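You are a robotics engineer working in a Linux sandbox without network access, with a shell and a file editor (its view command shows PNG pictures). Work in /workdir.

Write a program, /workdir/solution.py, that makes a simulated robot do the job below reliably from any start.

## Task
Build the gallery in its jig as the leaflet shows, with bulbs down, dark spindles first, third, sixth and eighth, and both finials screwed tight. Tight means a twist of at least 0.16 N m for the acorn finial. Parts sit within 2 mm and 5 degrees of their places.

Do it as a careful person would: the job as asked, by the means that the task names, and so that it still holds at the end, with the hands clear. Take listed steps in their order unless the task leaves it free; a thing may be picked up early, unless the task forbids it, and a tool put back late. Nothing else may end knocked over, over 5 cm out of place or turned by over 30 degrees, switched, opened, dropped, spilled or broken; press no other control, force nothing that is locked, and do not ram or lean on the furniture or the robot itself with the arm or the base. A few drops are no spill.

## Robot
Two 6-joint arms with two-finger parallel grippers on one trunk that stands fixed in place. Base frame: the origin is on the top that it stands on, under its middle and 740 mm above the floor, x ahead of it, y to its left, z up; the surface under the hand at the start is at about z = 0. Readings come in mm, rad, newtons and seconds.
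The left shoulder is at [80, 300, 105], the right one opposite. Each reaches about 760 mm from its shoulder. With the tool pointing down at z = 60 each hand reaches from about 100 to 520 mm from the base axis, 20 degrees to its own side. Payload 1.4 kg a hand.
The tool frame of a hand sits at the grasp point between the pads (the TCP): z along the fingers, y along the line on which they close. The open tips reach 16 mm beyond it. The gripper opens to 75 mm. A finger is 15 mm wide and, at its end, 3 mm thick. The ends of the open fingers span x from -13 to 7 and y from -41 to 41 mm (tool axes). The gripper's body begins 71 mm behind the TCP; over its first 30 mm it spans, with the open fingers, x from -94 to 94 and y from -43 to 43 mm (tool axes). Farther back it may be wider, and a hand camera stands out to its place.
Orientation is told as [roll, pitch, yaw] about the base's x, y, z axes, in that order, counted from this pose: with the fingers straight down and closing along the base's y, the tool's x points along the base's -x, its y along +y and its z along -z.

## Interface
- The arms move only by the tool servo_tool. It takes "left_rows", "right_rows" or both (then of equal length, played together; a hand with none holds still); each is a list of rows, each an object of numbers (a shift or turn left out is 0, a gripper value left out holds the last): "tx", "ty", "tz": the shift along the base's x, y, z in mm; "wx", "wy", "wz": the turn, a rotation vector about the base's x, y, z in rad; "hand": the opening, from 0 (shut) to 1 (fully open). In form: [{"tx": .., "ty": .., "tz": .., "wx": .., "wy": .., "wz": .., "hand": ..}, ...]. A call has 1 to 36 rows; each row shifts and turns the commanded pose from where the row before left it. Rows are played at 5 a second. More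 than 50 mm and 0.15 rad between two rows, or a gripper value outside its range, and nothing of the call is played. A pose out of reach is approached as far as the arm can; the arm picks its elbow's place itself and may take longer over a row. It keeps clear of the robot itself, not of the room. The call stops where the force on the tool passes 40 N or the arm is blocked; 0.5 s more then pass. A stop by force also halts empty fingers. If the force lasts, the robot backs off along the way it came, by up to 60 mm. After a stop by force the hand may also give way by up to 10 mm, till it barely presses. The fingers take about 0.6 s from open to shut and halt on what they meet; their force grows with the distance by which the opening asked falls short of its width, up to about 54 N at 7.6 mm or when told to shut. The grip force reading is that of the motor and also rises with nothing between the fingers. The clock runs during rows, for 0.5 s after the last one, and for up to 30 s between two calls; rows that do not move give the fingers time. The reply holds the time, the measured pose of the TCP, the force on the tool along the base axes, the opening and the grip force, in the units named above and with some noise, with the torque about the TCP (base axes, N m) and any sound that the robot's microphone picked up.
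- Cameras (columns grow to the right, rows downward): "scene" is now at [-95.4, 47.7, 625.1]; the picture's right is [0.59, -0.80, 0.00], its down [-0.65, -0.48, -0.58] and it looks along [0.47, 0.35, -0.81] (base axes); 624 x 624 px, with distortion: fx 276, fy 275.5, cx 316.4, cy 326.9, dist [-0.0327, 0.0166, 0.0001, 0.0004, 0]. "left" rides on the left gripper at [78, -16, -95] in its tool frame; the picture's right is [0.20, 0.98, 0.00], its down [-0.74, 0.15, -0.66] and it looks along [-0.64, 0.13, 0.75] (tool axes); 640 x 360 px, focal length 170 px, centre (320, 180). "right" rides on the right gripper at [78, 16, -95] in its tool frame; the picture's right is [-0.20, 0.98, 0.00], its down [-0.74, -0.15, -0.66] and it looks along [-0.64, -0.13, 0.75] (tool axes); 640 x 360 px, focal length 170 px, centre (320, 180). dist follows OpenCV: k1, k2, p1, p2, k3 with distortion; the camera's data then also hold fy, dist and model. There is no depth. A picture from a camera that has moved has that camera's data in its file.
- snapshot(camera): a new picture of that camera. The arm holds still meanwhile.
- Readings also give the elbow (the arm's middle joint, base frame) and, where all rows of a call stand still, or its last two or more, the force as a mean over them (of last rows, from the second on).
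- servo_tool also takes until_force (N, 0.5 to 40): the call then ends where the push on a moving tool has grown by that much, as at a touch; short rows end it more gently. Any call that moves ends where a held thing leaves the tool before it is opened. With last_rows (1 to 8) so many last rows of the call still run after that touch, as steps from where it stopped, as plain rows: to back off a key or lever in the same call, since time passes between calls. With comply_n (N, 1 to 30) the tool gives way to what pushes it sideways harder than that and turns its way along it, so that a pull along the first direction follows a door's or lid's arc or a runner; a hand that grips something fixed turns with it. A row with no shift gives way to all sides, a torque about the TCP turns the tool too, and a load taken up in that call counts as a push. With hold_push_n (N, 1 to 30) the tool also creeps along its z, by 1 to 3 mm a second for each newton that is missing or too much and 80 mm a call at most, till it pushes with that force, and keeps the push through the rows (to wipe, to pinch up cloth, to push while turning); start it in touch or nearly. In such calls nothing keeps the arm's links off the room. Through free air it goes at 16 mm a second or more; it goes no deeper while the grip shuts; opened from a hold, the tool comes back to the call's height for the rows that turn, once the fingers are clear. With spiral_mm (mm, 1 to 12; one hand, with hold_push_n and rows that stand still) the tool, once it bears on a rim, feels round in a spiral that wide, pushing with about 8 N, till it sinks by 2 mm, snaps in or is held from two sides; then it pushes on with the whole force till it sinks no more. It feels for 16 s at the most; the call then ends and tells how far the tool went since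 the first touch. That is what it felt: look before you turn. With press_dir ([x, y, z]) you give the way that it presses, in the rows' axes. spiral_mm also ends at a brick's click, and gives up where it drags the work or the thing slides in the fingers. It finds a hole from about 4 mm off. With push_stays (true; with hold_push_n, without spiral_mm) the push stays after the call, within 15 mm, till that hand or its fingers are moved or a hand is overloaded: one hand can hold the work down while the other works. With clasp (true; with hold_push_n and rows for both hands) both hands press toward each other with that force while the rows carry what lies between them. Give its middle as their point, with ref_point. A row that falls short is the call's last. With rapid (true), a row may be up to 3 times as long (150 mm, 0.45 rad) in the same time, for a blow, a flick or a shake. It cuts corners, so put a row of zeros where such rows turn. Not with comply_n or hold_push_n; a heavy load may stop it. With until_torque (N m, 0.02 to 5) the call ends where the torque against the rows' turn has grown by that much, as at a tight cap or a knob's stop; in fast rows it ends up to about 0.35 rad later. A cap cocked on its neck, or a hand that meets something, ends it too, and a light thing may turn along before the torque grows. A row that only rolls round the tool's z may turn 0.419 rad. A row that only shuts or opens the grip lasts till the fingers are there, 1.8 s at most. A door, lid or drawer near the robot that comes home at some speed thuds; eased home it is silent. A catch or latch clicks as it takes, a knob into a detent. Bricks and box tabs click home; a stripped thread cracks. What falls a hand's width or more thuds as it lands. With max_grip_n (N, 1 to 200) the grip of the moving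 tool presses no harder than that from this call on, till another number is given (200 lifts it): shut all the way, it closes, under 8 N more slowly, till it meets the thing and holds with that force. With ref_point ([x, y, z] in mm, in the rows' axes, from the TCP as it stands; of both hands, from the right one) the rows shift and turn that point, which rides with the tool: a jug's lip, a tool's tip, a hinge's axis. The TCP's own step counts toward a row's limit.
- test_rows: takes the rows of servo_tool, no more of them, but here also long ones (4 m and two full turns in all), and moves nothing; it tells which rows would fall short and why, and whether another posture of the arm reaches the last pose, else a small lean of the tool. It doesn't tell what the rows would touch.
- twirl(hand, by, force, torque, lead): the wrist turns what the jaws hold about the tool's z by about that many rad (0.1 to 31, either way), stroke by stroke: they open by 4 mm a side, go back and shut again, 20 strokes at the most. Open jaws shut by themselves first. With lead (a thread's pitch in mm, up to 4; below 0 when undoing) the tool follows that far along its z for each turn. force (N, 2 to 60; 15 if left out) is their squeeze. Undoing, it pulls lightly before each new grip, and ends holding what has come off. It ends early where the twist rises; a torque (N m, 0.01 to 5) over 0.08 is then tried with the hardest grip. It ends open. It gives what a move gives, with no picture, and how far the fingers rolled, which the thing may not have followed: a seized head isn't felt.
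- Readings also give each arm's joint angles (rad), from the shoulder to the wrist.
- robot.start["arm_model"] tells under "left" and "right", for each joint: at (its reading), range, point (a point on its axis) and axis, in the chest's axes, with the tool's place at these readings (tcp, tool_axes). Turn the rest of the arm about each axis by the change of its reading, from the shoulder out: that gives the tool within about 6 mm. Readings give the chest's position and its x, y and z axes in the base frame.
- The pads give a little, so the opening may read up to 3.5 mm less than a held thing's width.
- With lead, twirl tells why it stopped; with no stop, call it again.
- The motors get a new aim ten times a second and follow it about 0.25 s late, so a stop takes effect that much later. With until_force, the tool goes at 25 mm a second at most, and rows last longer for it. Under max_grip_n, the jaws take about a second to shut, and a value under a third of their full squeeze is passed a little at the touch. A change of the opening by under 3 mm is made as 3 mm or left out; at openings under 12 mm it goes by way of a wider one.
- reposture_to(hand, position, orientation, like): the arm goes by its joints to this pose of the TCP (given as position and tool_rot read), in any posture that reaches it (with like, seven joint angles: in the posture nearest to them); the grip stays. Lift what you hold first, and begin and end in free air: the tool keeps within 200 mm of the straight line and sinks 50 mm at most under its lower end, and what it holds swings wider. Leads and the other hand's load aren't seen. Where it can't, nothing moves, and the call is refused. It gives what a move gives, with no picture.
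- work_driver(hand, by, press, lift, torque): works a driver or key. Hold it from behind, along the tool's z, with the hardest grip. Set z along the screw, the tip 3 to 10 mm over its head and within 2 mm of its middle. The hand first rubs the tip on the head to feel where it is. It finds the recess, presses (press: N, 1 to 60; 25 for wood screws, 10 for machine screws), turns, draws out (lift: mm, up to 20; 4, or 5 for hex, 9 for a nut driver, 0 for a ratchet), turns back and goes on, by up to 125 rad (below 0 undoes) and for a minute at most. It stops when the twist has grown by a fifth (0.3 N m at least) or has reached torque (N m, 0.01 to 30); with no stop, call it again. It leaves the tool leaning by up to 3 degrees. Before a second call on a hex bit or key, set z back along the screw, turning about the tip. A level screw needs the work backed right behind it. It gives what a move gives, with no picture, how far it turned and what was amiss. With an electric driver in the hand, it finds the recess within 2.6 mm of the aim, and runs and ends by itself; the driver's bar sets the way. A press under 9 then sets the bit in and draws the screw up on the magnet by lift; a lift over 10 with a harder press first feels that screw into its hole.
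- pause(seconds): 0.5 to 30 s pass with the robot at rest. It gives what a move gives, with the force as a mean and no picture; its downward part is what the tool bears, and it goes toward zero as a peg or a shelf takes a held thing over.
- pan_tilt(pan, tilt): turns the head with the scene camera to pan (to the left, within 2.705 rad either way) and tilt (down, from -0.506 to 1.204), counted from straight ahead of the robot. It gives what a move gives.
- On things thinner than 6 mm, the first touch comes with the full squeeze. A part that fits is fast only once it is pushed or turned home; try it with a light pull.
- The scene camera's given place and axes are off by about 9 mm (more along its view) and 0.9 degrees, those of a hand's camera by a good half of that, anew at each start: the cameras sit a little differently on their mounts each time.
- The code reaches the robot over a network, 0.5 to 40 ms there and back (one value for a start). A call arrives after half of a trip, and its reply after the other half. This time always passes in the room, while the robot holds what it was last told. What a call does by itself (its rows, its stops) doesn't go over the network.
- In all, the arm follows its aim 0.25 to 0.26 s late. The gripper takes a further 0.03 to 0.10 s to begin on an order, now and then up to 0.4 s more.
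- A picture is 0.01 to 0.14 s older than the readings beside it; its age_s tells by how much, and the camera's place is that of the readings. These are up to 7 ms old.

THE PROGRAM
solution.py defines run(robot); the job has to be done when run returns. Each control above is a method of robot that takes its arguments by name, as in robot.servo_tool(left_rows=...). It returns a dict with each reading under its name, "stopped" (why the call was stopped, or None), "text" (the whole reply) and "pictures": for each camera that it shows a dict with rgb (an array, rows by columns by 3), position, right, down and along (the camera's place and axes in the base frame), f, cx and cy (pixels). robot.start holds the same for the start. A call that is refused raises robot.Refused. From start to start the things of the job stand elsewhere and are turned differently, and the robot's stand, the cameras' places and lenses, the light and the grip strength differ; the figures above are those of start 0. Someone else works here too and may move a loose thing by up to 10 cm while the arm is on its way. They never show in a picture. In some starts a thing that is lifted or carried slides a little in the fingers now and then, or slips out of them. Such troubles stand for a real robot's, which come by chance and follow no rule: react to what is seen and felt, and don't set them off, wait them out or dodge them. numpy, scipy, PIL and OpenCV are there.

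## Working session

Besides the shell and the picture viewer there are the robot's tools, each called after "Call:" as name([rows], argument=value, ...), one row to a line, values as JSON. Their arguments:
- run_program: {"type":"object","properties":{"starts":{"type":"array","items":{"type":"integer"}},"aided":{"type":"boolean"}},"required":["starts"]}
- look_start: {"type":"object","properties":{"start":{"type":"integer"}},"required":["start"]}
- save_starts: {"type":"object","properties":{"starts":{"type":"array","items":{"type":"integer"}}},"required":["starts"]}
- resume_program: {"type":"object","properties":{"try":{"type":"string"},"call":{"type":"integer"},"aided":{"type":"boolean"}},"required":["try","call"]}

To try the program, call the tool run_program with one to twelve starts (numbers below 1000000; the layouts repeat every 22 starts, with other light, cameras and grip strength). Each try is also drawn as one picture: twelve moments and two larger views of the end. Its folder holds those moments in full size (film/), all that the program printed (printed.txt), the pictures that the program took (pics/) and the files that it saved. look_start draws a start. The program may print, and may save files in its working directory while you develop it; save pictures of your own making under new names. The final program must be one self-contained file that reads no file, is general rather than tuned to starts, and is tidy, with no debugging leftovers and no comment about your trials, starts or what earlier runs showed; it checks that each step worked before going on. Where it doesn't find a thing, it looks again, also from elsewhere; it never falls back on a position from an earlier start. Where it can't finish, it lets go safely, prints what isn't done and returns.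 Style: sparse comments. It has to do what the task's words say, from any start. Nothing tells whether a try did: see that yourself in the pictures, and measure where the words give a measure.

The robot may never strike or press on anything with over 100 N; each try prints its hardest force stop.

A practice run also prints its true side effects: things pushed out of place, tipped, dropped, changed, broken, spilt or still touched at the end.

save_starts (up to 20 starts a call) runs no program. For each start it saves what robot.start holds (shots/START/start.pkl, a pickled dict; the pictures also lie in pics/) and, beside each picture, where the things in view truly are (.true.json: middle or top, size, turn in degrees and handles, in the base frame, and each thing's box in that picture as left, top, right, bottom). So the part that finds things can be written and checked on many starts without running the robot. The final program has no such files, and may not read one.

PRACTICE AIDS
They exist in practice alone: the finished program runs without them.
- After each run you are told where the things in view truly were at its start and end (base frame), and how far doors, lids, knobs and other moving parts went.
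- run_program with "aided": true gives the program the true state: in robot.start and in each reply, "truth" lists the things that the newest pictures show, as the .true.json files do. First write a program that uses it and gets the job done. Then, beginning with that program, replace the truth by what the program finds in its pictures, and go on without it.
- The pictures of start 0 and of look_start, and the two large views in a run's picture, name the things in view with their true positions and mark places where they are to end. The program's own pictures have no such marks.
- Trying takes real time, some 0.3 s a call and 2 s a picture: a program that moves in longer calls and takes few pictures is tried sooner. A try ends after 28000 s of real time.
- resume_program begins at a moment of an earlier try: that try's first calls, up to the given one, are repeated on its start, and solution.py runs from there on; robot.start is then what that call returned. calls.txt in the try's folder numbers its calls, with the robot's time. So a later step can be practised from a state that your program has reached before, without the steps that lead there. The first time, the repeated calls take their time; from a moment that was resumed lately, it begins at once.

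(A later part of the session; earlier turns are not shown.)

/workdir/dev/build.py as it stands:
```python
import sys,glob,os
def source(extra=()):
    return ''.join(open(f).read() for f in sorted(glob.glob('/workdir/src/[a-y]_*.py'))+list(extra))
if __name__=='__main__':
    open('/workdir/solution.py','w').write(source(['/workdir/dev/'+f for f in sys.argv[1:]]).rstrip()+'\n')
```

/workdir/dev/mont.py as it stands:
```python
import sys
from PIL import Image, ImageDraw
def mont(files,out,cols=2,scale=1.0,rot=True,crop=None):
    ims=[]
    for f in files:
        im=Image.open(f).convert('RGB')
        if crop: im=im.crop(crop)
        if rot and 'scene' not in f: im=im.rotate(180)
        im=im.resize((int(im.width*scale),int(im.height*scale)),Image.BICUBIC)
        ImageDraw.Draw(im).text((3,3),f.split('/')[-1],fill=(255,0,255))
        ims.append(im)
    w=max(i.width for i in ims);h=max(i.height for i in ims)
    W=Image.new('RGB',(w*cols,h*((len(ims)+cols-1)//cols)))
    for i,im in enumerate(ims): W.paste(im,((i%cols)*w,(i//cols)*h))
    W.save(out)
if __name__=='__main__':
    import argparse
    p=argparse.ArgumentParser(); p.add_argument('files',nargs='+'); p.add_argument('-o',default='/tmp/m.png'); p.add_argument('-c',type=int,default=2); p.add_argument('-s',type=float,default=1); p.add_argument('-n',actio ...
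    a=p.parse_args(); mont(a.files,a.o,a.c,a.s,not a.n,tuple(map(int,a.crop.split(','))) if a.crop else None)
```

View /tmp/m.png

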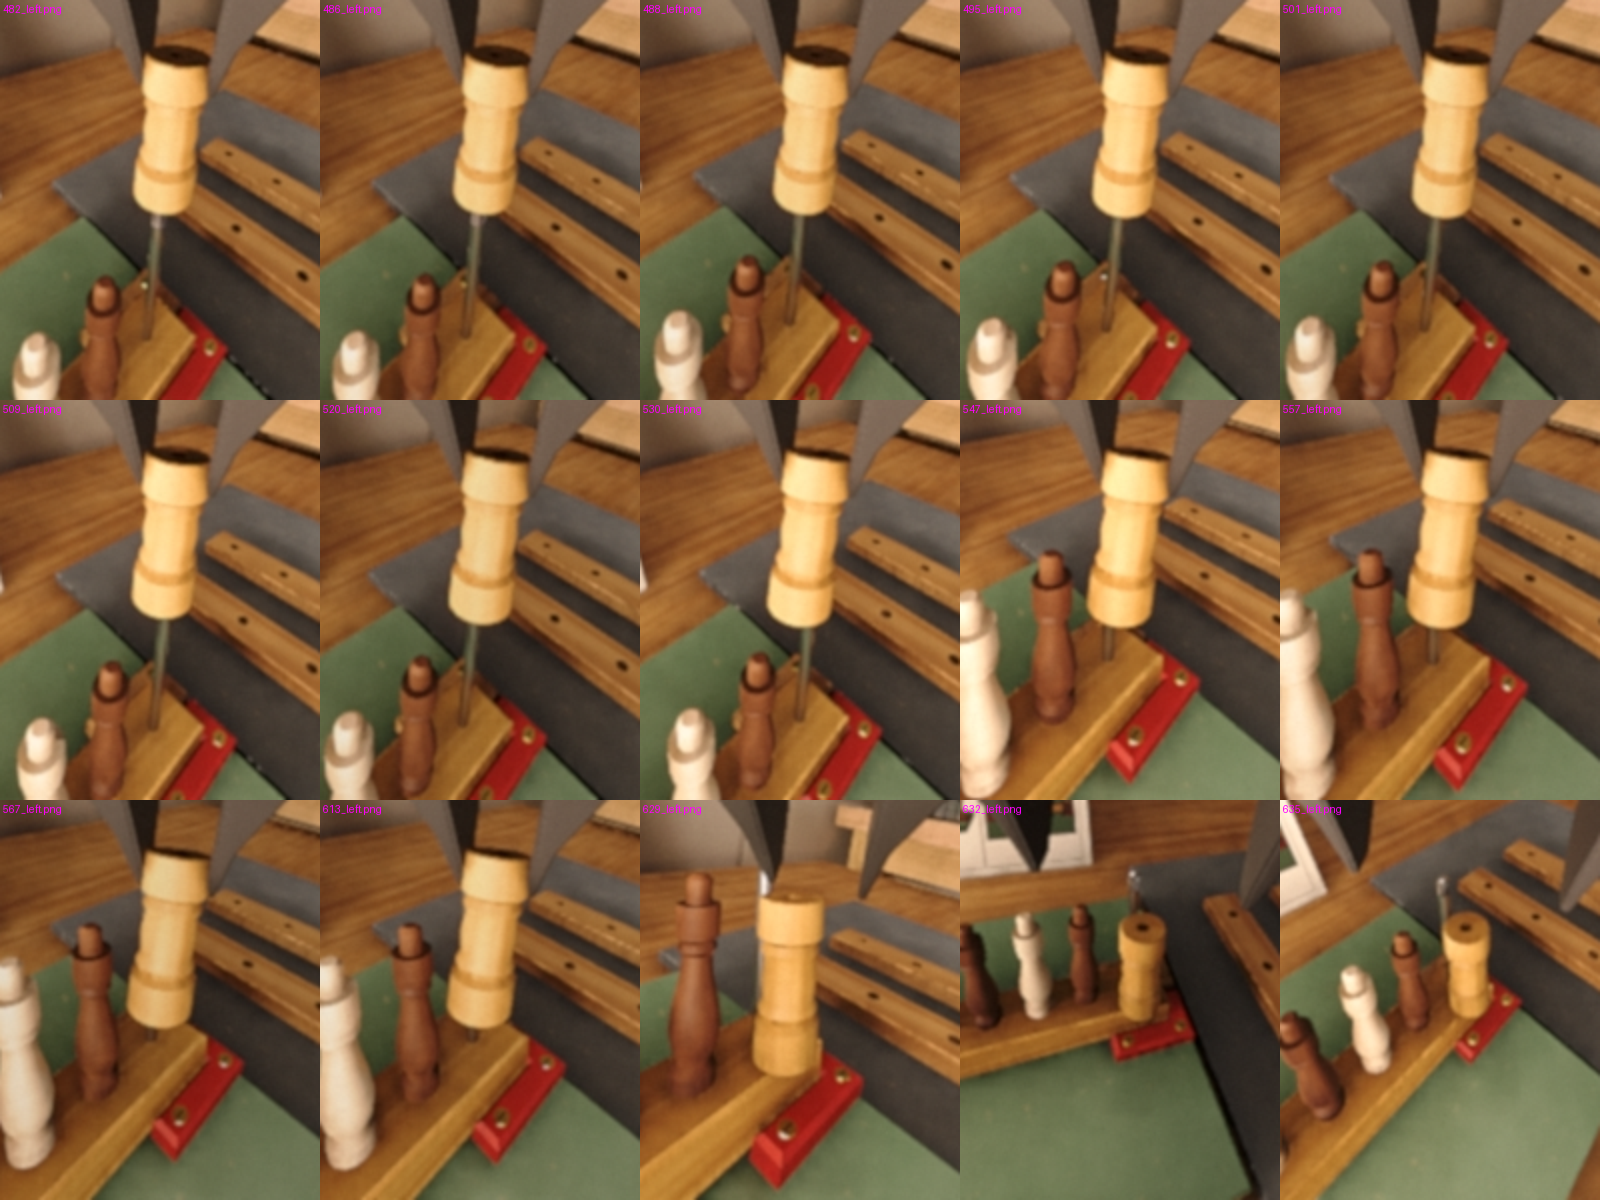

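```bash
cd /workdir && P=runs/048_start499/pics; python dev/mont.py $(for k in 637 640 643 645 649 653 657 661 666 672 678 684 690 696 698 701 704 708 712 716 719 721 723 726 730 739 743 745 760 764 766 776; do ls $P/${k}_*.png; done) -c 4 -s 0.6 -o /tmp/m.png; cat dev/exp_base.py dev/full.py; python dev/build.py devlib.py exp_base.py full.py
```

```text
LOG=open("log.txt","w",buffering=1); _print=print
def print(*a,file=None,**k): _print(*a,file=LOG,**k)
class Spy:
    def __init__(s,robot): s._r=robot; s.start=robot.start; s.Refused=robot.Refused; s.n=0; s.truth=robot.start.get('truth'); s.t=0
    def __getattr__(s,name):
        if name.startswith('_'): raise AttributeError(name)
        f=getattr(s._r,name)
        def call(**k):
            r=f(**k); s.n+=1; s.t=r.get('time',s.t)
            if 'truth' in r: s.truth=r['truth']
            if r.get('stopped'): print('  [%d] stopped:'%s.n,r['stopped'])
            for l in r['text'].split('\n'):
                if l and not l.startswith(('left_','right_','time','chest','head pan','left joints allow','right joints allow','stopped','picture','left picture','right picture')) and name!='snapshot': print('  [%d]'%s.n,l[:300])
            return r
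        return call
class Pk(pickle.Pickler):
    def persistent_id(s,o):
        if isinstance(o,Spy): return ('spy',)
        if isinstance(o,View): return ('none',)
        if isinstance(o,Shape):
            for k,v in SHAPES.items():
                if v is o: return ('shape',k)
        if isinstance(o,type) and globals().get(o.__name__) is o and o.__module__==Spy.__module__: return ('cls',o.__name__)
class Up(pickle.Unpickler):
    def persistent_load(s,p): return s.spy if p[0]=='spy' else None if p[0]=='none' else SHAPES[p[1]] if p[0]=='shape' else globals()[p[1]]
def save(job,name):
    with open(name.replace(' ','_')+'.pkl','wb') as f: Pk(f).dump((job.robot.n,job))
    print('CHECKPOINT',name,'call',job.robot.n,'t %.0f'%job.robot.t)
checkpoint=save
def restore(robot,path):
    u=Up(open(path,'rb')); u.spy=Spy(robot); u.spy.n,job=u.load()
    for a in job.arms:
        if robot is not None and a.name+'_position' in robot.start: a.read(robot.start)
    return job
DUMP=[True]; NL=[0,None]; _study=Scout.study; MR=np.array([1,1,1,1e3,1e3,1e3])
def dev_study(s,v):
    if NL[1] is not v and DUMP[0]:
        with open('st%03d.pk'%(NL[0]+1),'wb') as f: Pk(f).dump((s.robot.n,(s,cv2.imencode('.png',v.rgb)[1],v.f,v.centre,v.T,v.arm,v.state)))
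    a=v.arm; C0=a.camera()[0]; h0=a.held and a.held.T; _study(s,v); again=NL[1] is v; NL[0]+=not again; NL[1]=v
    print('  %s %d [%d] t%.0f'%('also' if again else 'look',NL[0],s.robot.n,s.robot.t),(gap(C0,v.T)*MR).round(1),' '.join('%s%s%.0f'%('*'*(t is a.held),t.kind[:2],t.match*100) for t in s.world.things if t.share>.05),'' if a.held is None else (gap(h0,a.held.T)*MR).round(1))
    if not again: cv2.imwrite('ov%03d.jpg'%NL[0],overlay(v,s.world)[...,::-1])
    return v
Scout.study=dev_study
_pick=Scout.pick_out
def dev_pick(s,t,views,wanted,*a):
    t0=time.process_time(); r=_pick(s,t,views,wanted,*a)
    print('PICK',t.kind,'none' if t.T is None else '%s axis %s lean %.0f rating %.2f'%(t.middle.round(),t.T[:3,2 if t.kind in SMALL else 0],np.degrees(lean(t.T)),rating(r.values())),' '.join('%.0f'%(100*m) for m,_ in r.values()),'%.1fs'%(time.process_time()-t0)); return r
Scout.pick_out=dev_pick
_plan=Hands.plan
def dev_plan(s,t,seat,v):
    t0=time.process_time(); a,g,S,to=r=_plan(s,t,seat,v); H=t.T@S@g.T
    print('PLAN',t.kind,t.middle.round(),'lean %.0f'%np.degrees(lean(t.T)),a.name,'tilt %.0f cost %.1f'%(np.degrees(g.tilt),g.cost),'z',H[:3,2],'yz %.2f'%H[2,1],'direct' if to is seat else 'STOP %s %s'%(to.T[:3,3].round(),to.T[:3,2]),'%.1fs'%(time.process_time()-t0)); return r
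Hands.plan=dev_plan
_go=Arm.go
def dev_go(a,T,step=15,**k):
    r=_go(a,T,step,**k)
    if step==2.5: print('    press [%d] to z %.1f miss'%(a.robot.n,T[2,3]),(gap(T,a.tool)*MR).round(1),'F',a.force.round(),'w',a.width)
    return r
Arm.go=dev_go
_let=Hands.let_go
def dev_let(s,a,seat,S,left):
    print('BIAS %.1f'%sys._getframe(1).f_locals['bias']) if sys._getframe(1).f_locals['bias'] else 0
    t=a.held; _let(s,a,seat,S,left); print('LETGO',t.kind,'left %.1f'%left,'lost' if t.T is None else np.round(seat.misfit(t),2),'match %.2f'%t.match)
Hands.let_go=dev_let
_sw=Builder.stroke_for
def dev_sw(s,f,seat):
    a,g,p,q=r=_sw(s,f,seat); print('STROKE',a.name,'tilt %.0f span %.2f'%(np.degrees(g.tilt),p-q)); return r
Builder.stroke_for=dev_sw
_play=Arm.play
def dev_play(a,poses,width=None,**k):
    r=_play(a,poses,width,**k); f=sys._getframe(2)
    if sys._getframe(1).f_code.co_name=='swing_to' and a.width<32:
        L=f.f_locals; tw=a.torque[2]+np.cross(a.tool[:3,3]-L['seat'].T[:3,3],a.force)[2]/1000
        print('   screw [%d] az %.2f twist %.3f prev excess %.3f z %.2f lift %.1f'%(a.robot.n,L['angle']-L['step'],tw,L['excess'][-1],L['height'],L['lift']),a.force,a.width,'tips %.1f'%(carry(inv(L['seat'].T)@a.tool,FINGER_TIP)[:,2].min()))
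    return r
Arm.play=dev_play
LIMIT=[99]
class Enough(Exception): pass
def wrap_step(name):
    f=getattr(Builder,name)
    def g(s,t,seat):
        st=[x for x in s.steps if x.seat is seat]
        if st and sum(x.part is not None for x in s.steps)>=LIMIT[0]: raise Enough()
        f(s,t,seat)
        if st: st[0].part=t; save(s,st[0].name)
    setattr(Builder,name,g)
wrap_step('install'); wrap_step('fasten')
_ins=Builder.inspect
def dev_ins(s):
    _ins(s); print('INSPECT',' | '.join('%s %s'%(x.name[0]+x.name[-1],'-' if x.part is None else '%.1f %.1f'%x.seat.misfit(x.part)[:2]) for x in s.steps))
Builder.inspect=dev_ins
_ver=Hands.verify
def dev_ver(s,a,t):
    r=_ver(s,a,t); print('VERIFY',t.kind,r,'%.2f'%t.match); return r
Hands.verify=dev_ver
def timed(f):
    def g(*a,**k):
        t=time.process_time(); r=f(*a,**k); t=time.process_time()-t
        if t>1.5: print('   slow',f.__name__,'%.1f'%t)
        return r
    return g
route=timed(route)
def get(job,kind): return [t for t in job.world.things if t.kind==kind]
def tell(job,word):
    for t in job.robot.truth or []:
        if word in t['name']: print('   truth',t['name'],t['centre'],t.get('yaw'),t.get('tilt'))
def say(a,tag): print('  ',tag,'tool',a.tool[:3,3],'lag',gap(a.sent,a.reading)[:3],'F',a.force,'M',a.torque,'w',a.width,a.reply[a.name+'_grasp_force'])
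_try=Scout.try_travel
def dev_try(s,a,T,width=None):
    r=_try(s,a,T,width)
    if not r:
        print('   no way to',T[:3,3],T[:3,2],'q',a.aim(T))
        with open('noway%d.pk'%s.robot.n,'wb') as f: Pk(f).dump((s.robot.n,(s,a,T,width)))
    return r
Scout.try_travel=dev_try
QLOG=open('q.txt','w',buffering=1)
_play3=_play
def _play(a,poses,width=None,**k):
    r=_play3(a,poses,width,**k)
    if r and 'left_joint angles' in a.reply: QLOG.write(' '.join('%.5f'%x for x in (a.robot.n,a.side,*joints(a.sent,a.side),*a.q,*a.force,*a.torque,*a.sense,*a.reply[a.name+'_joint angles']))+'\n')
    return r
_so=Hands.seek_over
def dev_so(s,t,seat,highest):
    w=s.world; rv=w.review; got=[]
    def spy(view,targets):
        r=rv(view,targets); got.append(r.get(t,(0,0))); return r
    World.review,old=(lambda self,view,targets: spy(view,targets)),World.review
    try: _so(s,t,seat,highest)
    finally: World.review=old
    n=int(highest/5+1.5); k=len(got)//n
    print('SEEKOVER',t.kind,'highest %.0f'%highest,'views',k,' '.join('%.0f'%(100*rating(got[i*k:i*k+k])) for i in range(n)),'->','lost' if t.T is None else np.round(seat.misfit(t),2))
Hands.seek_over=dev_so
RESUME=None
LIMIT[0]=99
UNDO=False
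def undo_test(J):
    for st in J.stages[-1]:
        f,seat=st.part,st.seat
        if f is None: continue
        a,g,first,last=J.stroke_for(f,seat)
        def at(an,lift=0): H=seat.T@flat(0,0,1+lift,an)@g.T; return a.eased(H,H[:3,3])
        J.travel(a,at(last,rise_over(f,at(last))),39); J.look(a); a.go(at(last),step=8); J.look(a); a.go(at(last)); a.grip(0); out=[]
        for an in np.arange(last+.07,min(last+2.2,first),.07):
            a.go(at(an)); out.append(a.torque[2]+np.cross(a.tool[:3,3]-seat.T[:3,3],a.force)[2]/1000)
        print('UNDO',st.name,np.array(out)); a.grip(39); a.go(at(an,35))
def run(robot):
    import os; print("ENV",{k:v for k,v in os.environ.items() if "THREAD" in k},cv2.getNumThreads())
    J=restore(robot,RESUME) if RESUME else Builder(Spy(robot))
    try:
        if not RESUME: J.survey(); save(J,'survey')
        J.build()
        if UNDO: undo_test(J)
    except Enough: pass
    except Trouble as e:
        import traceback; traceback.print_exc(file=LOG); _print('FAILED',e)
    J.withdraw()
    _print('done',sum(s.part is not None for s in J.steps),'t',J.robot.t)
```

View /tmp/m.png

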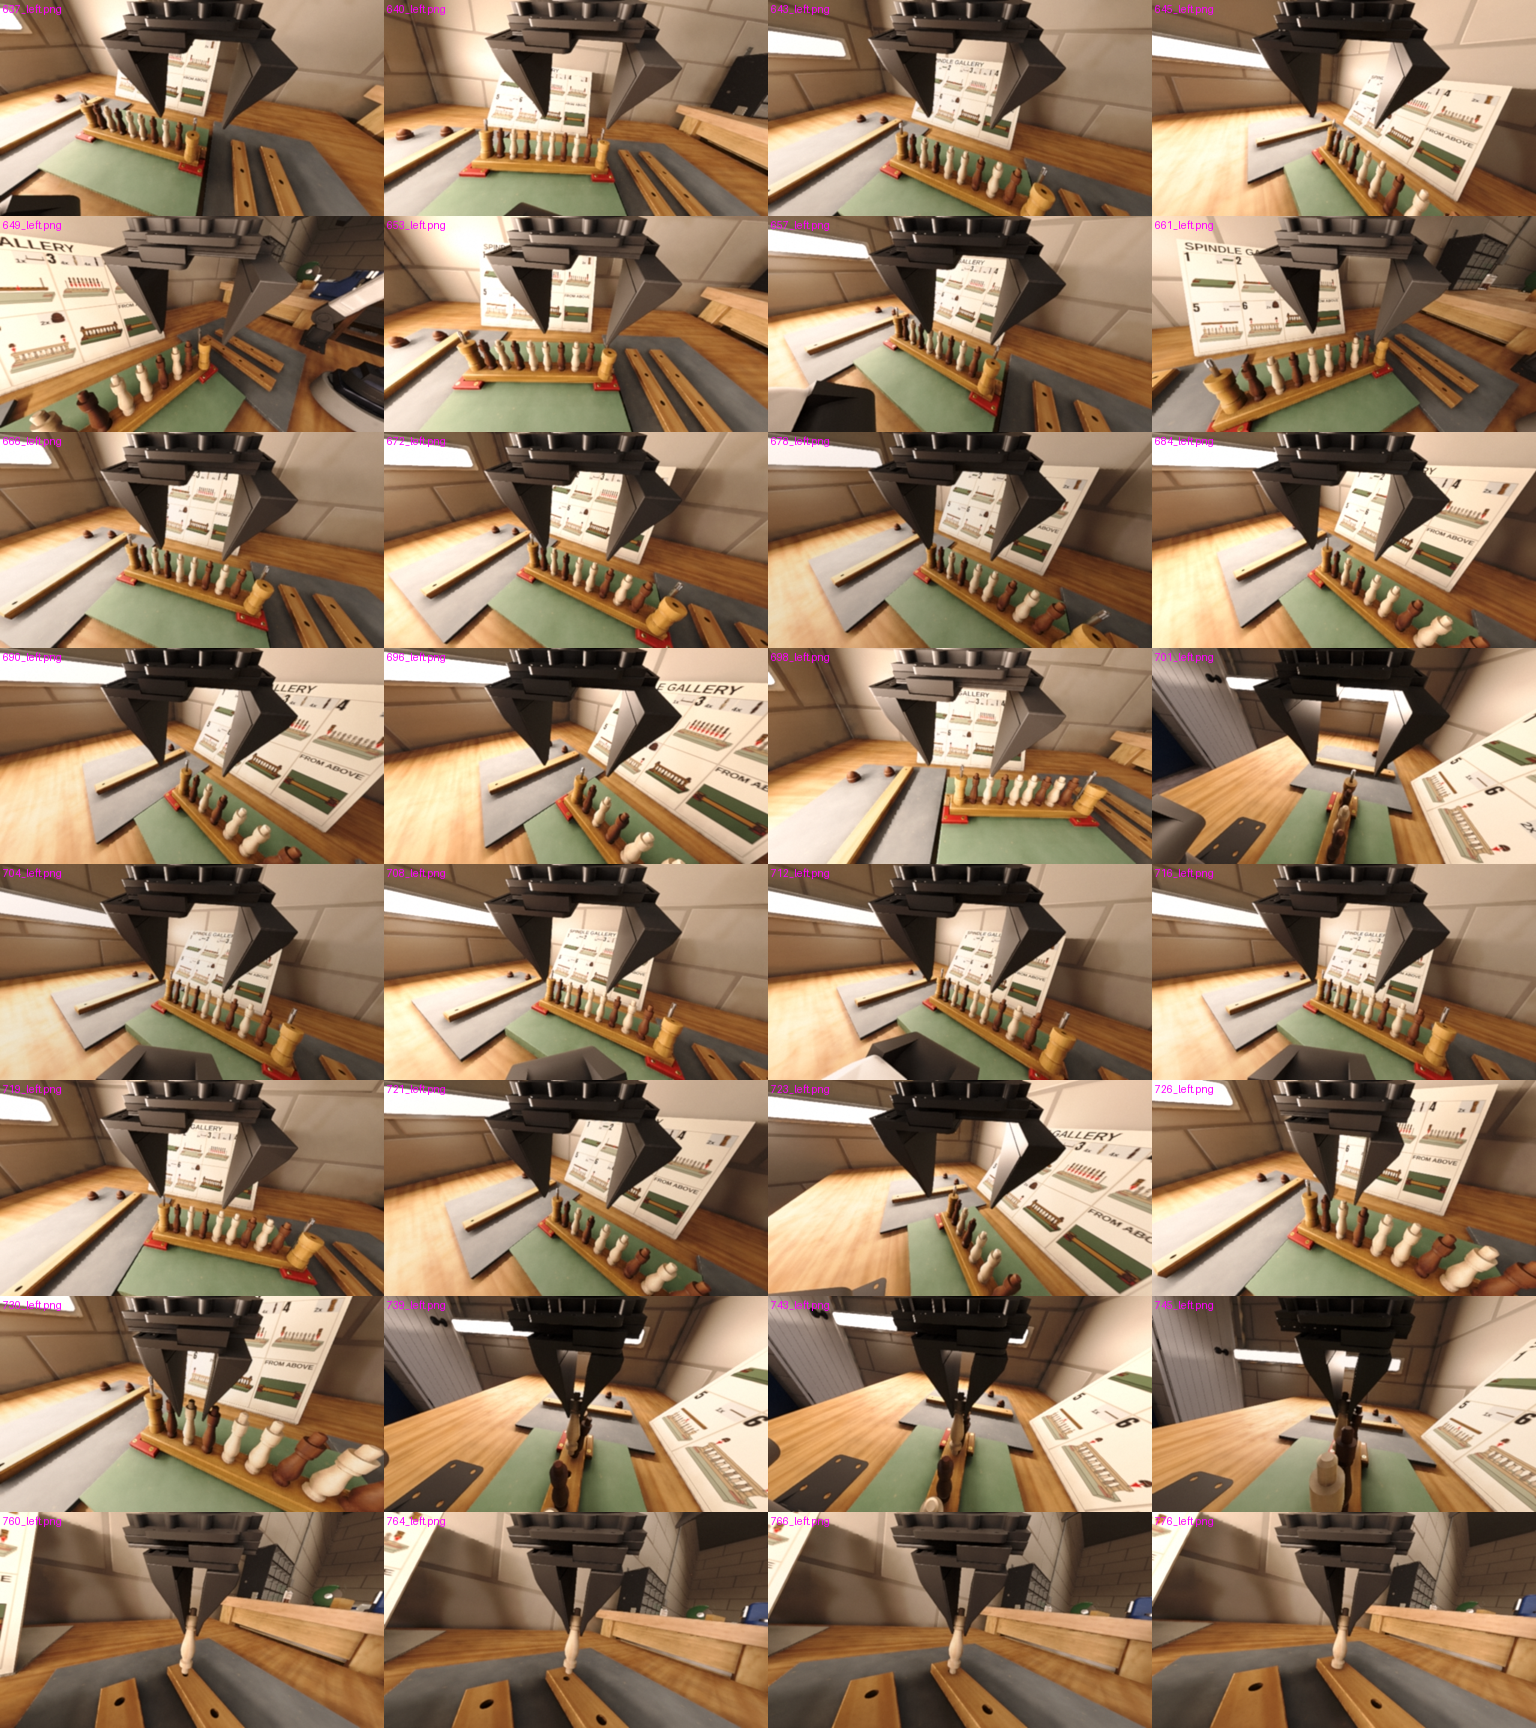

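Call:
run_program(starts=[499])

```text
start 499: the program ran to its end; ended at 1274 s after 948 calls; force stops 0; side effects: none; picture: runs/049_start499/film.png
truly, at the start (base frame, mm): gallery jig middle [235.0, 330.0, 18.0], turned -90.0 degrees; gallery foot rail middle [235.0, 550.0, 62.0], turned 0.0 degrees; gallery top rail middle [235.0, 625.0, 17.0], turned 0.0 degrees; end post middle [108.0, 757.0, 39.0], turned -57.0 degrees; end post middle [255.0, 779.0, 39.0], turned 115.0 degrees; dark spindle middle [135.0, 90.0, 51.0], turned -90.0 degrees; dark spindle middle [190.0, 90.0, 51.0], turned -90.0 degrees; dark spindle middle [245.0, 90.0, 51.0], turned -90.0 degrees; dark spindle middle [300.0, 90.0, 51.0], turned -90.0 degrees; pale spindle middle [135.0, 15.0, 51.0], turned -90.0 degrees; pale spindle middle [190.0, 15.0, 51.0], turned -90.0 degrees; pale spindle middle [245.0, 15.0, 51.0], turned -90.0 degrees; pale spindle middle [300.0, 15.0, 51.0], turned -90.0 degrees; acorn finial middle [321.0, 753.0, 25.0], turned 107.0 degrees; acorn finial middle [351.0, 672.0, 25.0], turned -36.0 degrees; gallery leaflet middle [522.0, 406.0, 133.0], turned -93.0 degrees
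truly, at the end (base frame, mm): gallery jig middle [235.0, 330.0, 18.0], turned -90.0 degrees; gallery foot rail middle [235.0, 330.0, 79.0], turned 90.0 degrees; gallery top rail middle [235.0, 331.0, 114.0], turned 90.0 degrees; end post middle [235.0, 457.0, 76.0], turned -60.0 degrees; end post middle [234.0, 203.0, 76.0], turned -9.0 degrees; dark spindle middle [235.0, 429.0, 76.0], turned 74.0 degrees; dark spindle middle [235.0, 373.0, 76.0], turned -15.0 degrees; dark spindle middle [235.0, 288.0, 76.0], turned -44.0 degrees; dark spindle middle [235.0, 233.0, 76.0], turned -46.0 degrees; pale spindle middle [235.0, 401.0, 76.0], turned 60.0 degrees; pale spindle middle [235.0, 345.0, 76.0], turned -15.0 degrees; pale spindle middle [235.0, 317.0, 76.0], turned -30.0 degrees; pale spindle middle [235.0, 260.0, 76.0], turned -46.0 degrees; acorn finial middle [235.0, 203.0, 138.0], turned -123.0 degrees; acorn finial middle [235.0, 457.0, 138.0], turned 173.0 degrees; left gallery parts board middle [235.0, 645.0, 5.0], turned -90.0 degrees
truly, parts that move: vice jaw slides from 0 (shut) to 80 (open) mm: -0 at the start, -0 to -0 on the way, -0 at the end
done 14 t 1273.8
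```

```bash
cd /workdir && awk '/PLAN post/{p=1} p{print} /INSPECT/{if(p) exit}' runs/049_start499/log.txt | cut -c1-200; cat src/a_geometry.py | sed -n 95,249p
```

```text
PLAN post [124. 756.  39.] lean 1 left tilt 30 cost 0.4 z [ 0.1   0.5  -0.86] yz 0.00 direct 0.2s
  look 72 [336] t491 [-0.4 -0.2 -0.5 -2.1  0.6  1.2] po71 po89 fi98 bo90 
  look 73 [338] t492 [-0.3  0.1  0.2  0.8  1.1  0.6] po70 po85 fi96 bo60 
  look 74 [345] t501 [ 0.4  0.4 -0.   2.7 -0.  -0.3] ji95 fo69 to99 *po77 fi79 sp39 le57 bo96 [-1.7  0.1 -0.9 -1.4  0.3  0.8]
  look 75 [347] t502 [ 0.1  0.1 -0.2 -0.3  0.7  0.8] ji94 fo66 to96 *po79 fi74 sp58 sp38 le61 bo98 [-0.1 -0.  -0.1 -0.6 -5.5  0.4]
    press [350] to z 187.8 miss [-1.1 -1.4  2.7 -0.6  2.  -4.6] F [-0. -1. 11.] w 22.9
  look 76 [353] t507 [ 0.   0.3  0.1  1.4  0.1 -0.1] ji87 fo76 to90 *po74 fi76 sp39 le60 bo100 [ 0.   0.  -0.1 -1.1 -1.6  0.6]
  also 76 [353] t507 [ 0.   0.3  0.1  1.3  0.1 -0.1] ji88 fo76 to90 *po77 fi76 sp42 le57 bo100 [ 0.1  0.  -0.2 -0.9 -3.7  0.5]
  also 76 [353] t507 [ 0.   0.3  0.1  1.4  0.1 -0.2] ji88 fo76 to90 *po76 fi75 sp39 le57 bo100 [ 0.   0.  -0.1 -1.  -2.   0.6]
  also 76 [353] t507 [ 0.   0.3  0.1  1.4  0.1 -0.2] ji87 fo76 to90 *po79 fi74 sp43 le60 bo100 [ 0.1  0.  -0.3 -0.8 -7.   0.4]
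    press [358] to z 187.3 miss [-1.1 -0.1  0.2  1.7  4.   1.7] F [2. 1. 1.] w 22.9
    press [359] to z 181.5 miss [-1.3  0.3  0.4 -0.3  4.6  2.6] F [ 3. -0.  2.] w 22.9
    press [360] to z 175.9 miss [-1.3  0.3  4.1  6.7 -6.8  2. ] F [-1. -3. 15.] w 22.9
    press [361] to z 182.1 miss [-1.   0.8 -0.7  1.9 -0.2  0.6] F [-2. -2. -3.] w 22.9
  look 77 [362] t516 [-0.1  0.1 -0.1  0.9  1.4 -1. ] ji82 fo65 to93 *po85 fi70 sp52 sp43 le68 bo100 [ 0.   0.  -0.1 -0.7 -2.6  0.4]
    press [367] to z 176.0 miss [ 0.2  0.8  4.2 11.2 -9.8 -1. ] F [-0. -2. 13.] w 22.9
    press [368] to z 181.8 miss [ 0.7  1.3 -0.3  8.3  0.7 -0.9] F [-2. -1. -3.] w 22.9
  look 78 [369] t522 [-0.2  0.1  0.1  0.9 -0.   0.6] ji96 fo59 to91 *po81 fi76 sp51 sp42 le65 bo100 [ 0.1  0.  -0.1 -0.8 -0.9  0.5]
    press [375] to z 177.0 miss [  0.8   1.7   3.5  17.2 -14.    0.1] F [ 1. -0. 11.] w 22.9
    press [376] to z 182.1 miss [ 1.5  1.4  0.2 13.5 -6.  -1.1] F [-0. -1. -2.] w 22.9
  look 79 [377] t528 [-0.1  0.3 -0.1  1.2  0.5  1.3] ji92 fo55 to91 *po78 fi79 sp62 sp50 le68 bo100 [ 0.  -0.  -0.1  0.1 -1.6 -0. ]
    press [381] to z 176.4 miss [ 0.3  2.9  4.2 21.5 -8.2 -5.8] F [-0.  1. 12.] w 22.9
    press [382] to z 181.0 miss [ 0.6  3.2  0.3 16.9 -3.6 -6.2] F [-1. -0. -4.] w 22.9
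  look 80 [383] t532 [-0.   0.3 -0.2  1.2  1.   1.8] ji92 fo56 to96 *po79 fi72 sp67 sp47 le71 bo100 [ 0.  -0.  -0.1 -0.2 -1.2  0.1]
    press [390] to z 176.5 miss [-1.9  0.7  4.   6.5  3.4  1. ] F [-1. -2. 14.] w 22.9
    press [391] to z 182.5 miss [-1.1  1.  -0.7  3.9  8.2  2.1] F [-1. -0. -4.] w 22.9
  look 81 [392] t539 [-0.3 -0.  -0.1  0.3  1.  -0.8] ji88 fo64 to94 *po79 fi76 sp68 sp51 le68 bo100 [ 0.  -0.  -0.1  0.  -0.7 -0. ]
    press [399] to z 175.9 miss [  1.    1.9   4.5  14.5 -11.5  -1.5] F [-0. -0.  9.] w 22.9
    press [400] to z 182.1 miss [ 1.2  1.9 -0.1 11.5 -4.8 -1.3] F [-0. -0. -3.] w 22.9
  look 82 [401] t546 [ 0.1  0.4  0.1  1.9 -0.4  0.5] ji90 fo53 to96 *po79 fi70 sp73 sp50 le58 bo100 [-0.  -0.  -0.   0.1 -1.8 -0.1]
    press [406] to z 175.9 miss [-0.9  3.2  4.5 20.8 -2.  -2.6] F [-1. -0. 12.] w 22.9
    press [407] to z 180.7 miss [-0.7  3.8  0.5 17.4  3.2 -2.5] F [-2.  0. -2.] w 22.9
  look 83 [408] t552 [-0.2  0.1 -0.1  0.7  1.  -0.2] ji84 fo59 to97 *po79 fi73 sp77 sp46 le61 bo100 [ 0.  -0.  -0.   0.3 -1.  -0.1]
    press [415] to z 176.5 miss [-0.9 -0.2  1.4 -0.7  0.4 -1.1] F [ 0. -0.  1.] w 22.9
    press [416] to z 171.9 miss [-0.5 -0.3 -0.1 -2.9  3.7 -1.9] F [2. 1. 2.] w 22.9
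    press [417] to z 165.7 miss [-0.3  0.1  0.1 -1.1  3.8 -1.3] F [3. 1. 2.] w 22.9
    press [418] to z 159.7 miss [-0.3 -0.4  3.4  3.6 -4.3 -2.4] F [ 0.  0. 11.] w 22.9
    press [419] to z 165.0 miss [-0.3  0.2 -0.2  1.1 -0.2 -2.7] F [-2. -0. -1.] w 22.9
  look 84 [420] t562 [ 0.  -0.1  0.2 -0.4 -1.4 -1. ] ji96 to93 po66 *po81 fi76 sp60 sp58 le71 bo98 [-0.2  0.   0.1 -0.1 -4.3  0. ]
    press [427] to z 158.3 miss [  2.9   4.1   1.9  23.9 -10.1  -0. ] F [1. 2. 2.] w 22.9
    press [428] to z 152.5 miss [ 3.3  4.2  2.2 21.6 -6.7  1.4] F [1. 2. 3.] w 22.9
    press [429] to z 147.0 miss [ 3.3  4.1  2.1 22.  -5.   0.4] F [2. 2. 2.] w 22.9
    press [430] to z 141.4 miss [ 2.9  4.   2.3 22.3 -7.   1.6] F [1. 2. 2.] w 22.9
    press [431] to z 136.0 miss [ 2.6  4.1  1.7 23.8 -8.4  3.2] F [1. 1. 2.] w 22.9
    press [432] to z 130.1 miss [ 3.2  3.8  2.6 23.3 -6.5  0.1] F [0. 2. 4.] w 22.9
    press [433] to z 124.9 miss [ 3.2  4.   2.7 21.5 -5.1  2.4] F [2. 1. 3.] w 22.9
    press [434] to z 119.9 miss [ 2.6  4.3  1.6 21.2 -5.9  3.9] F [3. 1. 3.] w 22.9
    press [435] to z 113.8 miss [ 3.1  3.9  2.  21.1 -6.   1.9] F [3. 1. 2.] w 22.9
    press [436] to z 108.0 miss [ 2.7  4.2  1.6 21.4 -5.1  2.4] F [3. 1. 1.] w 22.9
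    press [437] to z 101.9 miss [ 2.5  4.2  3.  21.1 -6.   4. ] F [2. 1. 6.] w 22.9
    press [438] to z 104.7 miss [ 2.9  3.9  0.2 21.7 -8.2  1.1] F [ 0. -0. -1.] w 22.9
  look 85 [441] t582 [ 0.3  0.4  0.2  1.4 -0.   1.5] ji76 fo52 to88 po56 po79 fi86 fi68 sp73 sp68 sp58 le68 bo94 
LETGO post left -0.0 [ 0.23 -0.05  0.02] match 0.79
CHECKPOINT end post 2 call 441 t 582
PLAN post [271. 777.  39.] lean 1 left tilt 30 cost 0.4 z [ 0.23  0.46 -0.86] yz 0.00 direct 0.1s
  look 86 [445] t588 [-0.2  0.1 -0.2 -0.7 -0.3  1.3] po81 fi95 bo73 
  look 87 [447] t589 [ 0.2 -0.3  0.7  1.1 -0.6 -2.2] po79 fi84 fi95 bo95 
  look 88 [455] t601 [ 0.7 -0.2 -0.  -1.1 -0.7  2.1] ji91 fo77 *po58 st91 sp80 sp74 le82 [0. 0. 0. 0. 0. 0.]
  also 88 [455] t601 [ 0.7 -0.2 -0.  -1.1 -0.7  2.1] ji91 fo77 *po65 st91 sp80 sp74 le82 [ 0.   0.   0.  -0.   0.  -0.1]
  also 88 [455] t601 [ 0.7 -0.2 -0.  -1.1 -0.7  2.1] ji91 fo77 *po64 st91 sp80 sp74 le82 [-0.  0.  0.  0.  0.  0.]
  also 88 [455] t601 [ 0.7 -0.2 -0.  -1.1 -0.7  2.1] ji91 fo77 *po58 st91 sp80 sp74 le82 [0.  0.  0.  0.1 0.  0.2]
  look 89 [457] t603 [ 0.1 -0.2  0.  -0.2  0.6 -2.9] ji89 fo74 *po60 st92 sp82 sp71 le76 [0. 0. 0. 0. 0. 0.]
  also 89 [457] t603 [ 0.1 -0.2  0.  -0.2  0.6 -2.9] ji89 fo74 *po65 st92 sp82 sp71 le76 [-0.   0.   0.   0.1  0.  -0. ]
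  also 89 [457] t603 [ 0.1 -0.2  0.  -0.2  0.6 -2.9] ji89 fo74 *po64 st92 sp82 sp71 le76 [ 0.   0.   0.   0.   0.  -0.1]
  also 89 [457] t603 [ 0.1 -0.2  0.  -0.2  0.6 -2.9] ji89 fo74 *po64 st92 sp82 sp71 le76 [ 0.   0.   0.   0.1  0.  -0. ]
    press [461] to z 188.1 miss [-0.8  0.7 -0.1  3.5  1.3 -3.4] F [ 2. -0.  2.] w 22.6
    press [462] to z 181.7 miss [-0.9  0.5 -0.8  3.6  1.4 -4.4] F [ 2. -1.  2.] w 22.6
    press [463] to z 174.6 miss [-1.2 -0.2  0.1  0.3 -2.7 -5.5] F [1. 1. 1.] w 22.6
    press [464] to z 168.4 miss [-0.5  0.4 -0.2  2.   0.3 -3.1] F [-0. -0.  2.] w 22.6
    press [465] to z 161.8 miss [-0.2  0.5  0.   1.7  1.  -3.5] F [ 2. -1.  2.] w 22.6
    press [466] to z 155.5 miss [-0.9  0.1  0.8  2.1  0.4 -3.9] F [1. 0. 2.] w 22.6
    press [467] to z 149.9 miss [-0.8 -0.1  0.5  2.2  0.4 -5.8] F [2. 0. 1.] w 22.6
    press [468] to z 144.1 miss [-1.1  0.   0.1  2.3  0.4 -5.8] F [2. 0. 2.] w 22.6
    press [469] to z 137.9 miss [-1.   0.1 -0.4  2.3  0.4 -5.8] F [2. 0. 2.] w 22.6
    press [470] to z 131.2 miss [-0.8  0.6 -0.2  3.9  1.5 -1.7] F [2. 0. 2.] w 22.6
    press [471] to z 124.6 miss [-0.7  0.8  0.6  2.3  0.4 -1.8] F [ 0. -1.  3.] w 22.6
    press [472] to z 118.8 miss [-1.2  0.2  0.2  2.3  0.5 -3.8] F [2. 0. 1.] w 22.6
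    press [473] to z 112.7 miss [-1.2  0.2  0.4  3.9  1.6 -3.7] F [2. 1. 2.] w 22.6
    press [474] to z 106.8 miss [-1.3  0.1 -0.5  3.9  1.6 -3.7] F [2. 0. 2.] w 22.6
    press [475] to z 102.6 miss [-1.1  0.5  2.3  3.2 -2.9 -1.8] F [-0.  0.  9.] w 22.6
    press [476] to z 106.1 miss [-0.6  0.6 -0.9  2.2  0.4 -0.7] F [-2.  0. -2.] w 22.6
  look 90 [479] t626 [-0.3 -0.1 -0.4 -1.3 -0.4 -0.3] ji81 fo60 po61 st91 sp85 sp91 sp84 sp68 le96 
LETGO post left -1.5 [0. 0. 0.] match 0.61
CHECKPOINT end post 1 call 479 t 626
  look 91 [483] t632 [-0.6  0.  -0.2 -2.7 -6.3  5.9] ji82 fo66 to79 po71 po79 fi96 fi92 st93 sp90 sp72 sp87 sp68 sp79 sp78 sp73 sp87 le92 bo89 
  look 92 [486] t635 [ 0.4 -0.  -0.1  0.7 -0.2 -4.1] ji88 fo64 to69 po68 po73 fi86 fi88 st97 sp93 sp74 sp77 sp83 sp76 sp92 sp91 sp81 le100 bo82 
  look 93 [488] t638 [-0.8  0.1  0.3  2.8 -7.6 -5.4] ji79 fo67 to71 po80 fi59 sp94 sp70 sp84 sp69 sp84 sp89 sp81 le83 bo76 
INSPECT fl 0.3 0.4 | s1 0.6 -0.7 | s2 0.4 -0.4 | s3 0.3 -0.7 | s4 0.3 -0.4 | s5 0.2 -0.3 | s6 0.5 -0.9 | s7 0.3 -0.3 | s8 0.5 0.8 | e1 0.4 0.3 | e2 0.2 0.2 | tl - | f1 - | f2 -

def spokes(count):
    return np.array([turn(Z * (k + 0.5) * 2 * np.pi / count)[:, 0] for k in range(count)])


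# ---------------------------------------------------------------- shapes

class Shape:
    """Boxes and turned profiles, with the edges that a camera sees of them."""
    RIM, HOLE, CREASE, UNSEEN = range(4)
    WEIGHT = np.array([1, 1, 0.35, 0], np.float32)

    def __init__(self, boxes=(), blocks=(), lathes=(), holes=(), lines=(), drums=(), bulk=(), step=6.0):
        self.boxes = [np.array(b, float) for b in (*boxes, *blocks)]
        self.lathes = [(x * X + y * Y, np.array(profile, float)) for x, y, profile in lathes]
        self.step, marks, bands, skin = step, [], [], []
        for box, i, a, b in product(self.boxes[:len(boxes)], range(3), (0, 1), (0, 1)):
            j, k = (i + 1) % 3, (i + 2) % 3
            ends = box.copy()
            ends[:, j], ends[:, k] = box[a, j], box[b, k]
            marks += self.line(*ends, EYE[j] * (2 * a - 1), EYE[k] * (2 * b - 1))
        for line in lines:
            marks += self.line(*np.array(line, float))
        for x, y, z, r, up in holes:
            marks += self.ring(np.array([x, y, z]), r, (0, up), (0, up), self.HOLE)
        for centre, profile in self.lathes:
            steps = np.diff(profile, axis=0)
            normals = unit(steps[:, ::-1] * [1, -1])
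            for i, n in enumerate(normals):
                bend = np.linalg.det(normals[i - 1:i + 1]) if i else 0
                if bend > 0.3:
                    kind = self.CREASE if bend > 0.85 else self.UNSEEN
                    marks += self.ring(centre + Z * profile[i, 1], profile[i, 0], normals[i - 1], n, kind)
                count = int(np.ceil(norm(steps[i]) / 3)) if n[0] > 0.2 else 0
                bands += [[*centre[:2], *(profile[i] + steps[i] * (k + 0.5) / count), *n] for k in range(count)]
                count = int(np.ceil(norm(steps[i]) / 6))
                rings = [profile[i] + steps[i] * (k + 0.5) / count for k in range(count)]
                skin += [[*(centre + r * e + z * Z), *(n[0] * e + n[1] * Z)] for r, z in rings for e in spokes(12) if r > 4]
        self.marks, self.bands = np.array(marks).reshape(-1, 13), np.array(bands).reshape(-1, 6)
        self.skin = np.array(skin, np.float32)
        self.solids = np.array([[*b.mean(0), *(b[1] - b[0]) / 2, 0] for b in self.boxes + list(np.array(bulk))]
                               + [[x, y, (lo + hi) / 2, r, r, (hi - lo) / 2, 1] for x, y, r, lo, hi in drums])
        rounds = [(x, y, z, r) for x, y, r, lo, hi in drums for z in np.linspace(lo, hi, int((hi - lo) / 10) + 2)]
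        self.cloud = np.array([m[:3] for m in marks] + [
            (x + r * np.cos(a), y + r * np.sin(a), z) for x, y, z, r in rounds for a in np.arange(6) * np.pi / 3])
        self.count = int(np.where(self.marks[:, 12] == self.UNSEEN, 0.4, 1).sum()) + 2 * len(bands)
        self.middle = (self.cloud.min(0) + self.cloud.max(0)) / 2
        self.radius = norm(self.cloud - self.middle).max()

    def line(self, p, q, a, b):
        length = norm(q - p)
        count = int(max(1, min(length, 9 * np.sqrt(length)) / self.step))
        return [[*(p + (q - p) * (k + 0.5) / count), *unit(q - p), *a, *b, self.CREASE] for k in range(count)]

    def ring(self, centre, r, a, b, kind):
        sense = a[1] if kind == self.HOLE else 1
        return [[*(centre + r * e), *np.cross(Z, e) * sense, *(a[0] * e + a[1] * Z), *(b[0] * e + b[1] * Z), kind]
                for e in spokes(int(np.clip(r * 2.2, 10, 24)))]

    def edges(self, eye, every=1):
        """For one eye or many: edge points and the normals of their sight planes, both as columns, and their kinds."""
        marks, bands = self.marks[::every].astype(eye.dtype), self.bands[::every].astype(eye.dtype)
        points, tangent, a, b = np.split(marks[:, :12], 4, axis=1)
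        sight, rim = eye[..., None] - points.T.copy(), marks[:, 12] != self.HOLE
        x, y, z = np.moveaxis(sight / np.sqrt((sight * sight).sum(-2, keepdims=True)), -2, 0)
        fa, fb, outside = (x * u + y * v + z * w for u, v, w in (a.T, b.T, np.cross(a + b, tangent).T))
        (u, v, w), sign = tangent.T, np.copysign(1, outside * rim + ~rim)
        kind = np.where(np.minimum(fa, fb) > 0, marks[:, 12].astype(int), self.RIM)
        kind[np.maximum(fa, fb) < np.where(rim, 0.08, 0.25)] = self.UNSEEN
        out = [(points.T + 0 * sight, np.stack([v * z - w * y, w * x - u * z, u * y - v * x], -2) * sign[..., None, :], kind)]
        x, y, r, z, nr, nz = bands.T
        ex, ey, ez = eye[..., :1] - x, eye[..., 1:2] - y, eye[..., 2:] - z
        far = np.sqrt(ex * ex + ey * ey) + 1e-6
        c = np.clip((nr * r - nz * ez) / (nr * far), -1, 1)
        for s in (-np.sqrt(1 - c * c), np.sqrt(1 - c * c)):
            u, v = (ex * c - ey * s) / far, (ey * c + ex * s) / far
            out.append((np.stack([x + r * u, y + r * v, z + 0 * u], -2), np.stack([nr * u, nr * v, nz + 0 * u], -2),
                        np.where(np.abs(c) < 0.95, self.RIM, self.UNSEEN)))
        return [np.concatenate(part, -1) for part in zip(*out)]

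    def hides(self, eye, points, grow=-0.25):
        far, ray = norm(points - eye) - 0.5, unit(points - eye)
        ray[np.abs(ray) < 1e-9] = 1e-9
        hidden = np.zeros(len(points), bool)
        for lo, hi in self.boxes:
            a, b = (lo - grow - eye) / ray, (hi + grow - eye) / ray
            enter, leave = np.minimum(a, b).max(1), np.maximum(a, b).min(1)
            hidden |= (enter < leave) & (enter < far) & (leave > 0)
        for centre, profile in self.lathes:
            e, level = eye - centre, ray[:, 0] ** 2 + ray[:, 1] ** 2
            mid = -(ray[:, :2] @ e[:2]) / level
            half = np.sqrt(np.maximum(((profile[:, 0].max() + grow) ** 2 - e[:2] @ e[:2]) / level + mid ** 2, 0))
            a, b = (profile[0, 1] - grow - e[2]) / ray[:, 2], (profile[-1, 1] + grow - e[2]) / ray[:, 2]
            enter = np.maximum(np.maximum(mid - half, np.minimum(a, b)), 0)
            leave = np.minimum(np.minimum(mid + half, np.maximum(a, b)), far)
            i = np.nonzero(enter < leave)[0]
            if len(i):
                depth = enter[i, None] + (leave - enter)[i, None] * np.linspace(0.02, 0.98, 14)
                p = e + depth[..., None] * ray[i, None]
                wall = np.interp(p[..., 2], profile[1:-1, 1], profile[1:-1, 0]) + grow
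                hidden[i] |= (norm(p[..., :2]) < wall).any(1)
        return hidden


JIG_TOP, BOARD_TOP, RACK_TOP = 26.0, 9.0, 21.0
FOOT_HIGH, TOP_HIGH, POST_HIGH, ROD_HIGH, TENON = 20.0, 16.0, 60.0, 106.0, 9.0
HOLES = (np.arange(8) - 3.5) * 28
RODS = (-127.0, 127.0)
RACK_HOLES = list(product((-100, -45, 10, 65), (0, 75)))


def slab(x, y, lo, hi):
    return (-x, -y, lo), (x, y, hi)


def jig_shape():
    top, inner, outer, tip, end, back = 34.5, 18.4, 31.3, 109.5, 145.5, 158.5
    blocks, lines = [], []
    for s, t in product((-1, 1), (-1, 1)):
        for a, b in (((tip, inner), (back, outer)), ((end, 0), (back, inner))):
            blocks.append(np.sort([(s * a[0], t * a[1], JIG_TOP), (s * b[0], t * b[1], top)], axis=0))
        path = np.array([(end, 0), (end, inner), (tip, inner), (tip, outer), (back, outer), (back, 0)]) * [s, t]
        for a, b, n in zip(path, path[1:], (-s * X, -t * Y, -s * X, t * Y, s * X)):
            lines += [((*a, top), (*b, top), n, Z), ((*a, JIG_TOP), (*b, JIG_TOP), n, -Z)]
    return Shape(boxes=[slab(back, 100, 0, JIG_TOP)], blocks=blocks, lines=lines)


def leaflet_shape():
    corners = np.array([(-210, -96, 2), (210, -96, 2), (210, 42, 264), (-210, 42, 264)], float)
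    face = unit(np.cross(X, corners[2] - corners[1]))
    lines = [(a, b, face, 0.1 * unit(np.cross(b - a, face)) - face) for a, b in zip(corners, np.roll(corners, -1, 0))]
    return Shape(lines=lines, bulk=[((-212, 23 * k - 98, 0), (212, 96, 44 * k + 46)) for k in range(6)], step=9)


BOARD = slab(164.7, 144.7, 0, BOARD_TOP)
ROD = [(0, 20), (2.7, 20), (2.7, 105.5), (0, 105.5)]
SPINDLE = [(0, 0), (3.9, 0), (3.9, 9), (7.3, 9.01), (7.3, 13.8), (4.4, 17.8), (8.1, 23.6), (8.1, 31.6), (6.4, 42),
           (4.7, 49), (6.2, 54.5), (6.9, 58.7), (6.9, 68.9), (3.9, 68.91), (3.9, 77.3), (0, 77.3)]
POST = [(0, 0), (11.7, 0), (11.7, 12.4), (9.3, 15), (9.7, 30), (9.3, 45), (11.7, 47.6), (11.7, 59.8), (0, 59.8)]
FINIAL = [(0, 0), (12, 0), (13.7, 1.8), (13.7, 13.6), (10.8, 15.3), (11.3, 19), (9.7, 24), (6, 28.3), (0, 31.7)]
SHAPES = {
    'jig': jig_shape(),
    'leaflet': leaflet_shape(),
    'board': Shape(boxes=[BOARD], step=9),
    'stand': Shape(boxes=[BOARD] + [((-124.6, y - 16, BOARD_TOP), (90, y + 16, RACK_TOP)) for y in (0, 75)], step=8),
    'foot rail': Shape(boxes=[slab(144.9, 17.6, 0, 19.7)], lathes=[(x, 0, ROD) for x in RODS],
                       holes=[(x, 0, FOOT_HIGH, 4.1, 1) for x in HOLES], drums=[(x, 0, 3, 20, ROD_HIGH) for x in RODS]),
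    'top rail': Shape(boxes=[slab(144.7, 14.4, 0, 15.7)], holes=[(x, 0, TOP_HIGH, 3, 1) for x in RODS]),
    'spindle': Shape(lathes=[(0, 0, SPINDLE)], drums=[(0, 0, 4.2, 0, 78), (0, 0, 7.3, 9, 69), (0, 0, 8.5, 22, 38)]),
    'post': Shape(lathes=[(0, 0, POST)], holes=[(0, 0, POST_HIGH, 3, 1), (0, 0, 0, 3, -1)], drums=[(0, 0, 12, 0, 60)]),
    'finial': Shape(lathes=[(0, 0, FINIAL)], holes=[(0, 0, 0, 3, -1)],
                    drums=[(0, 0, 14, 0, 15), (0, 0, 11.5, 15, 24), (0, 0, 7, 24, 32)]),
}
```

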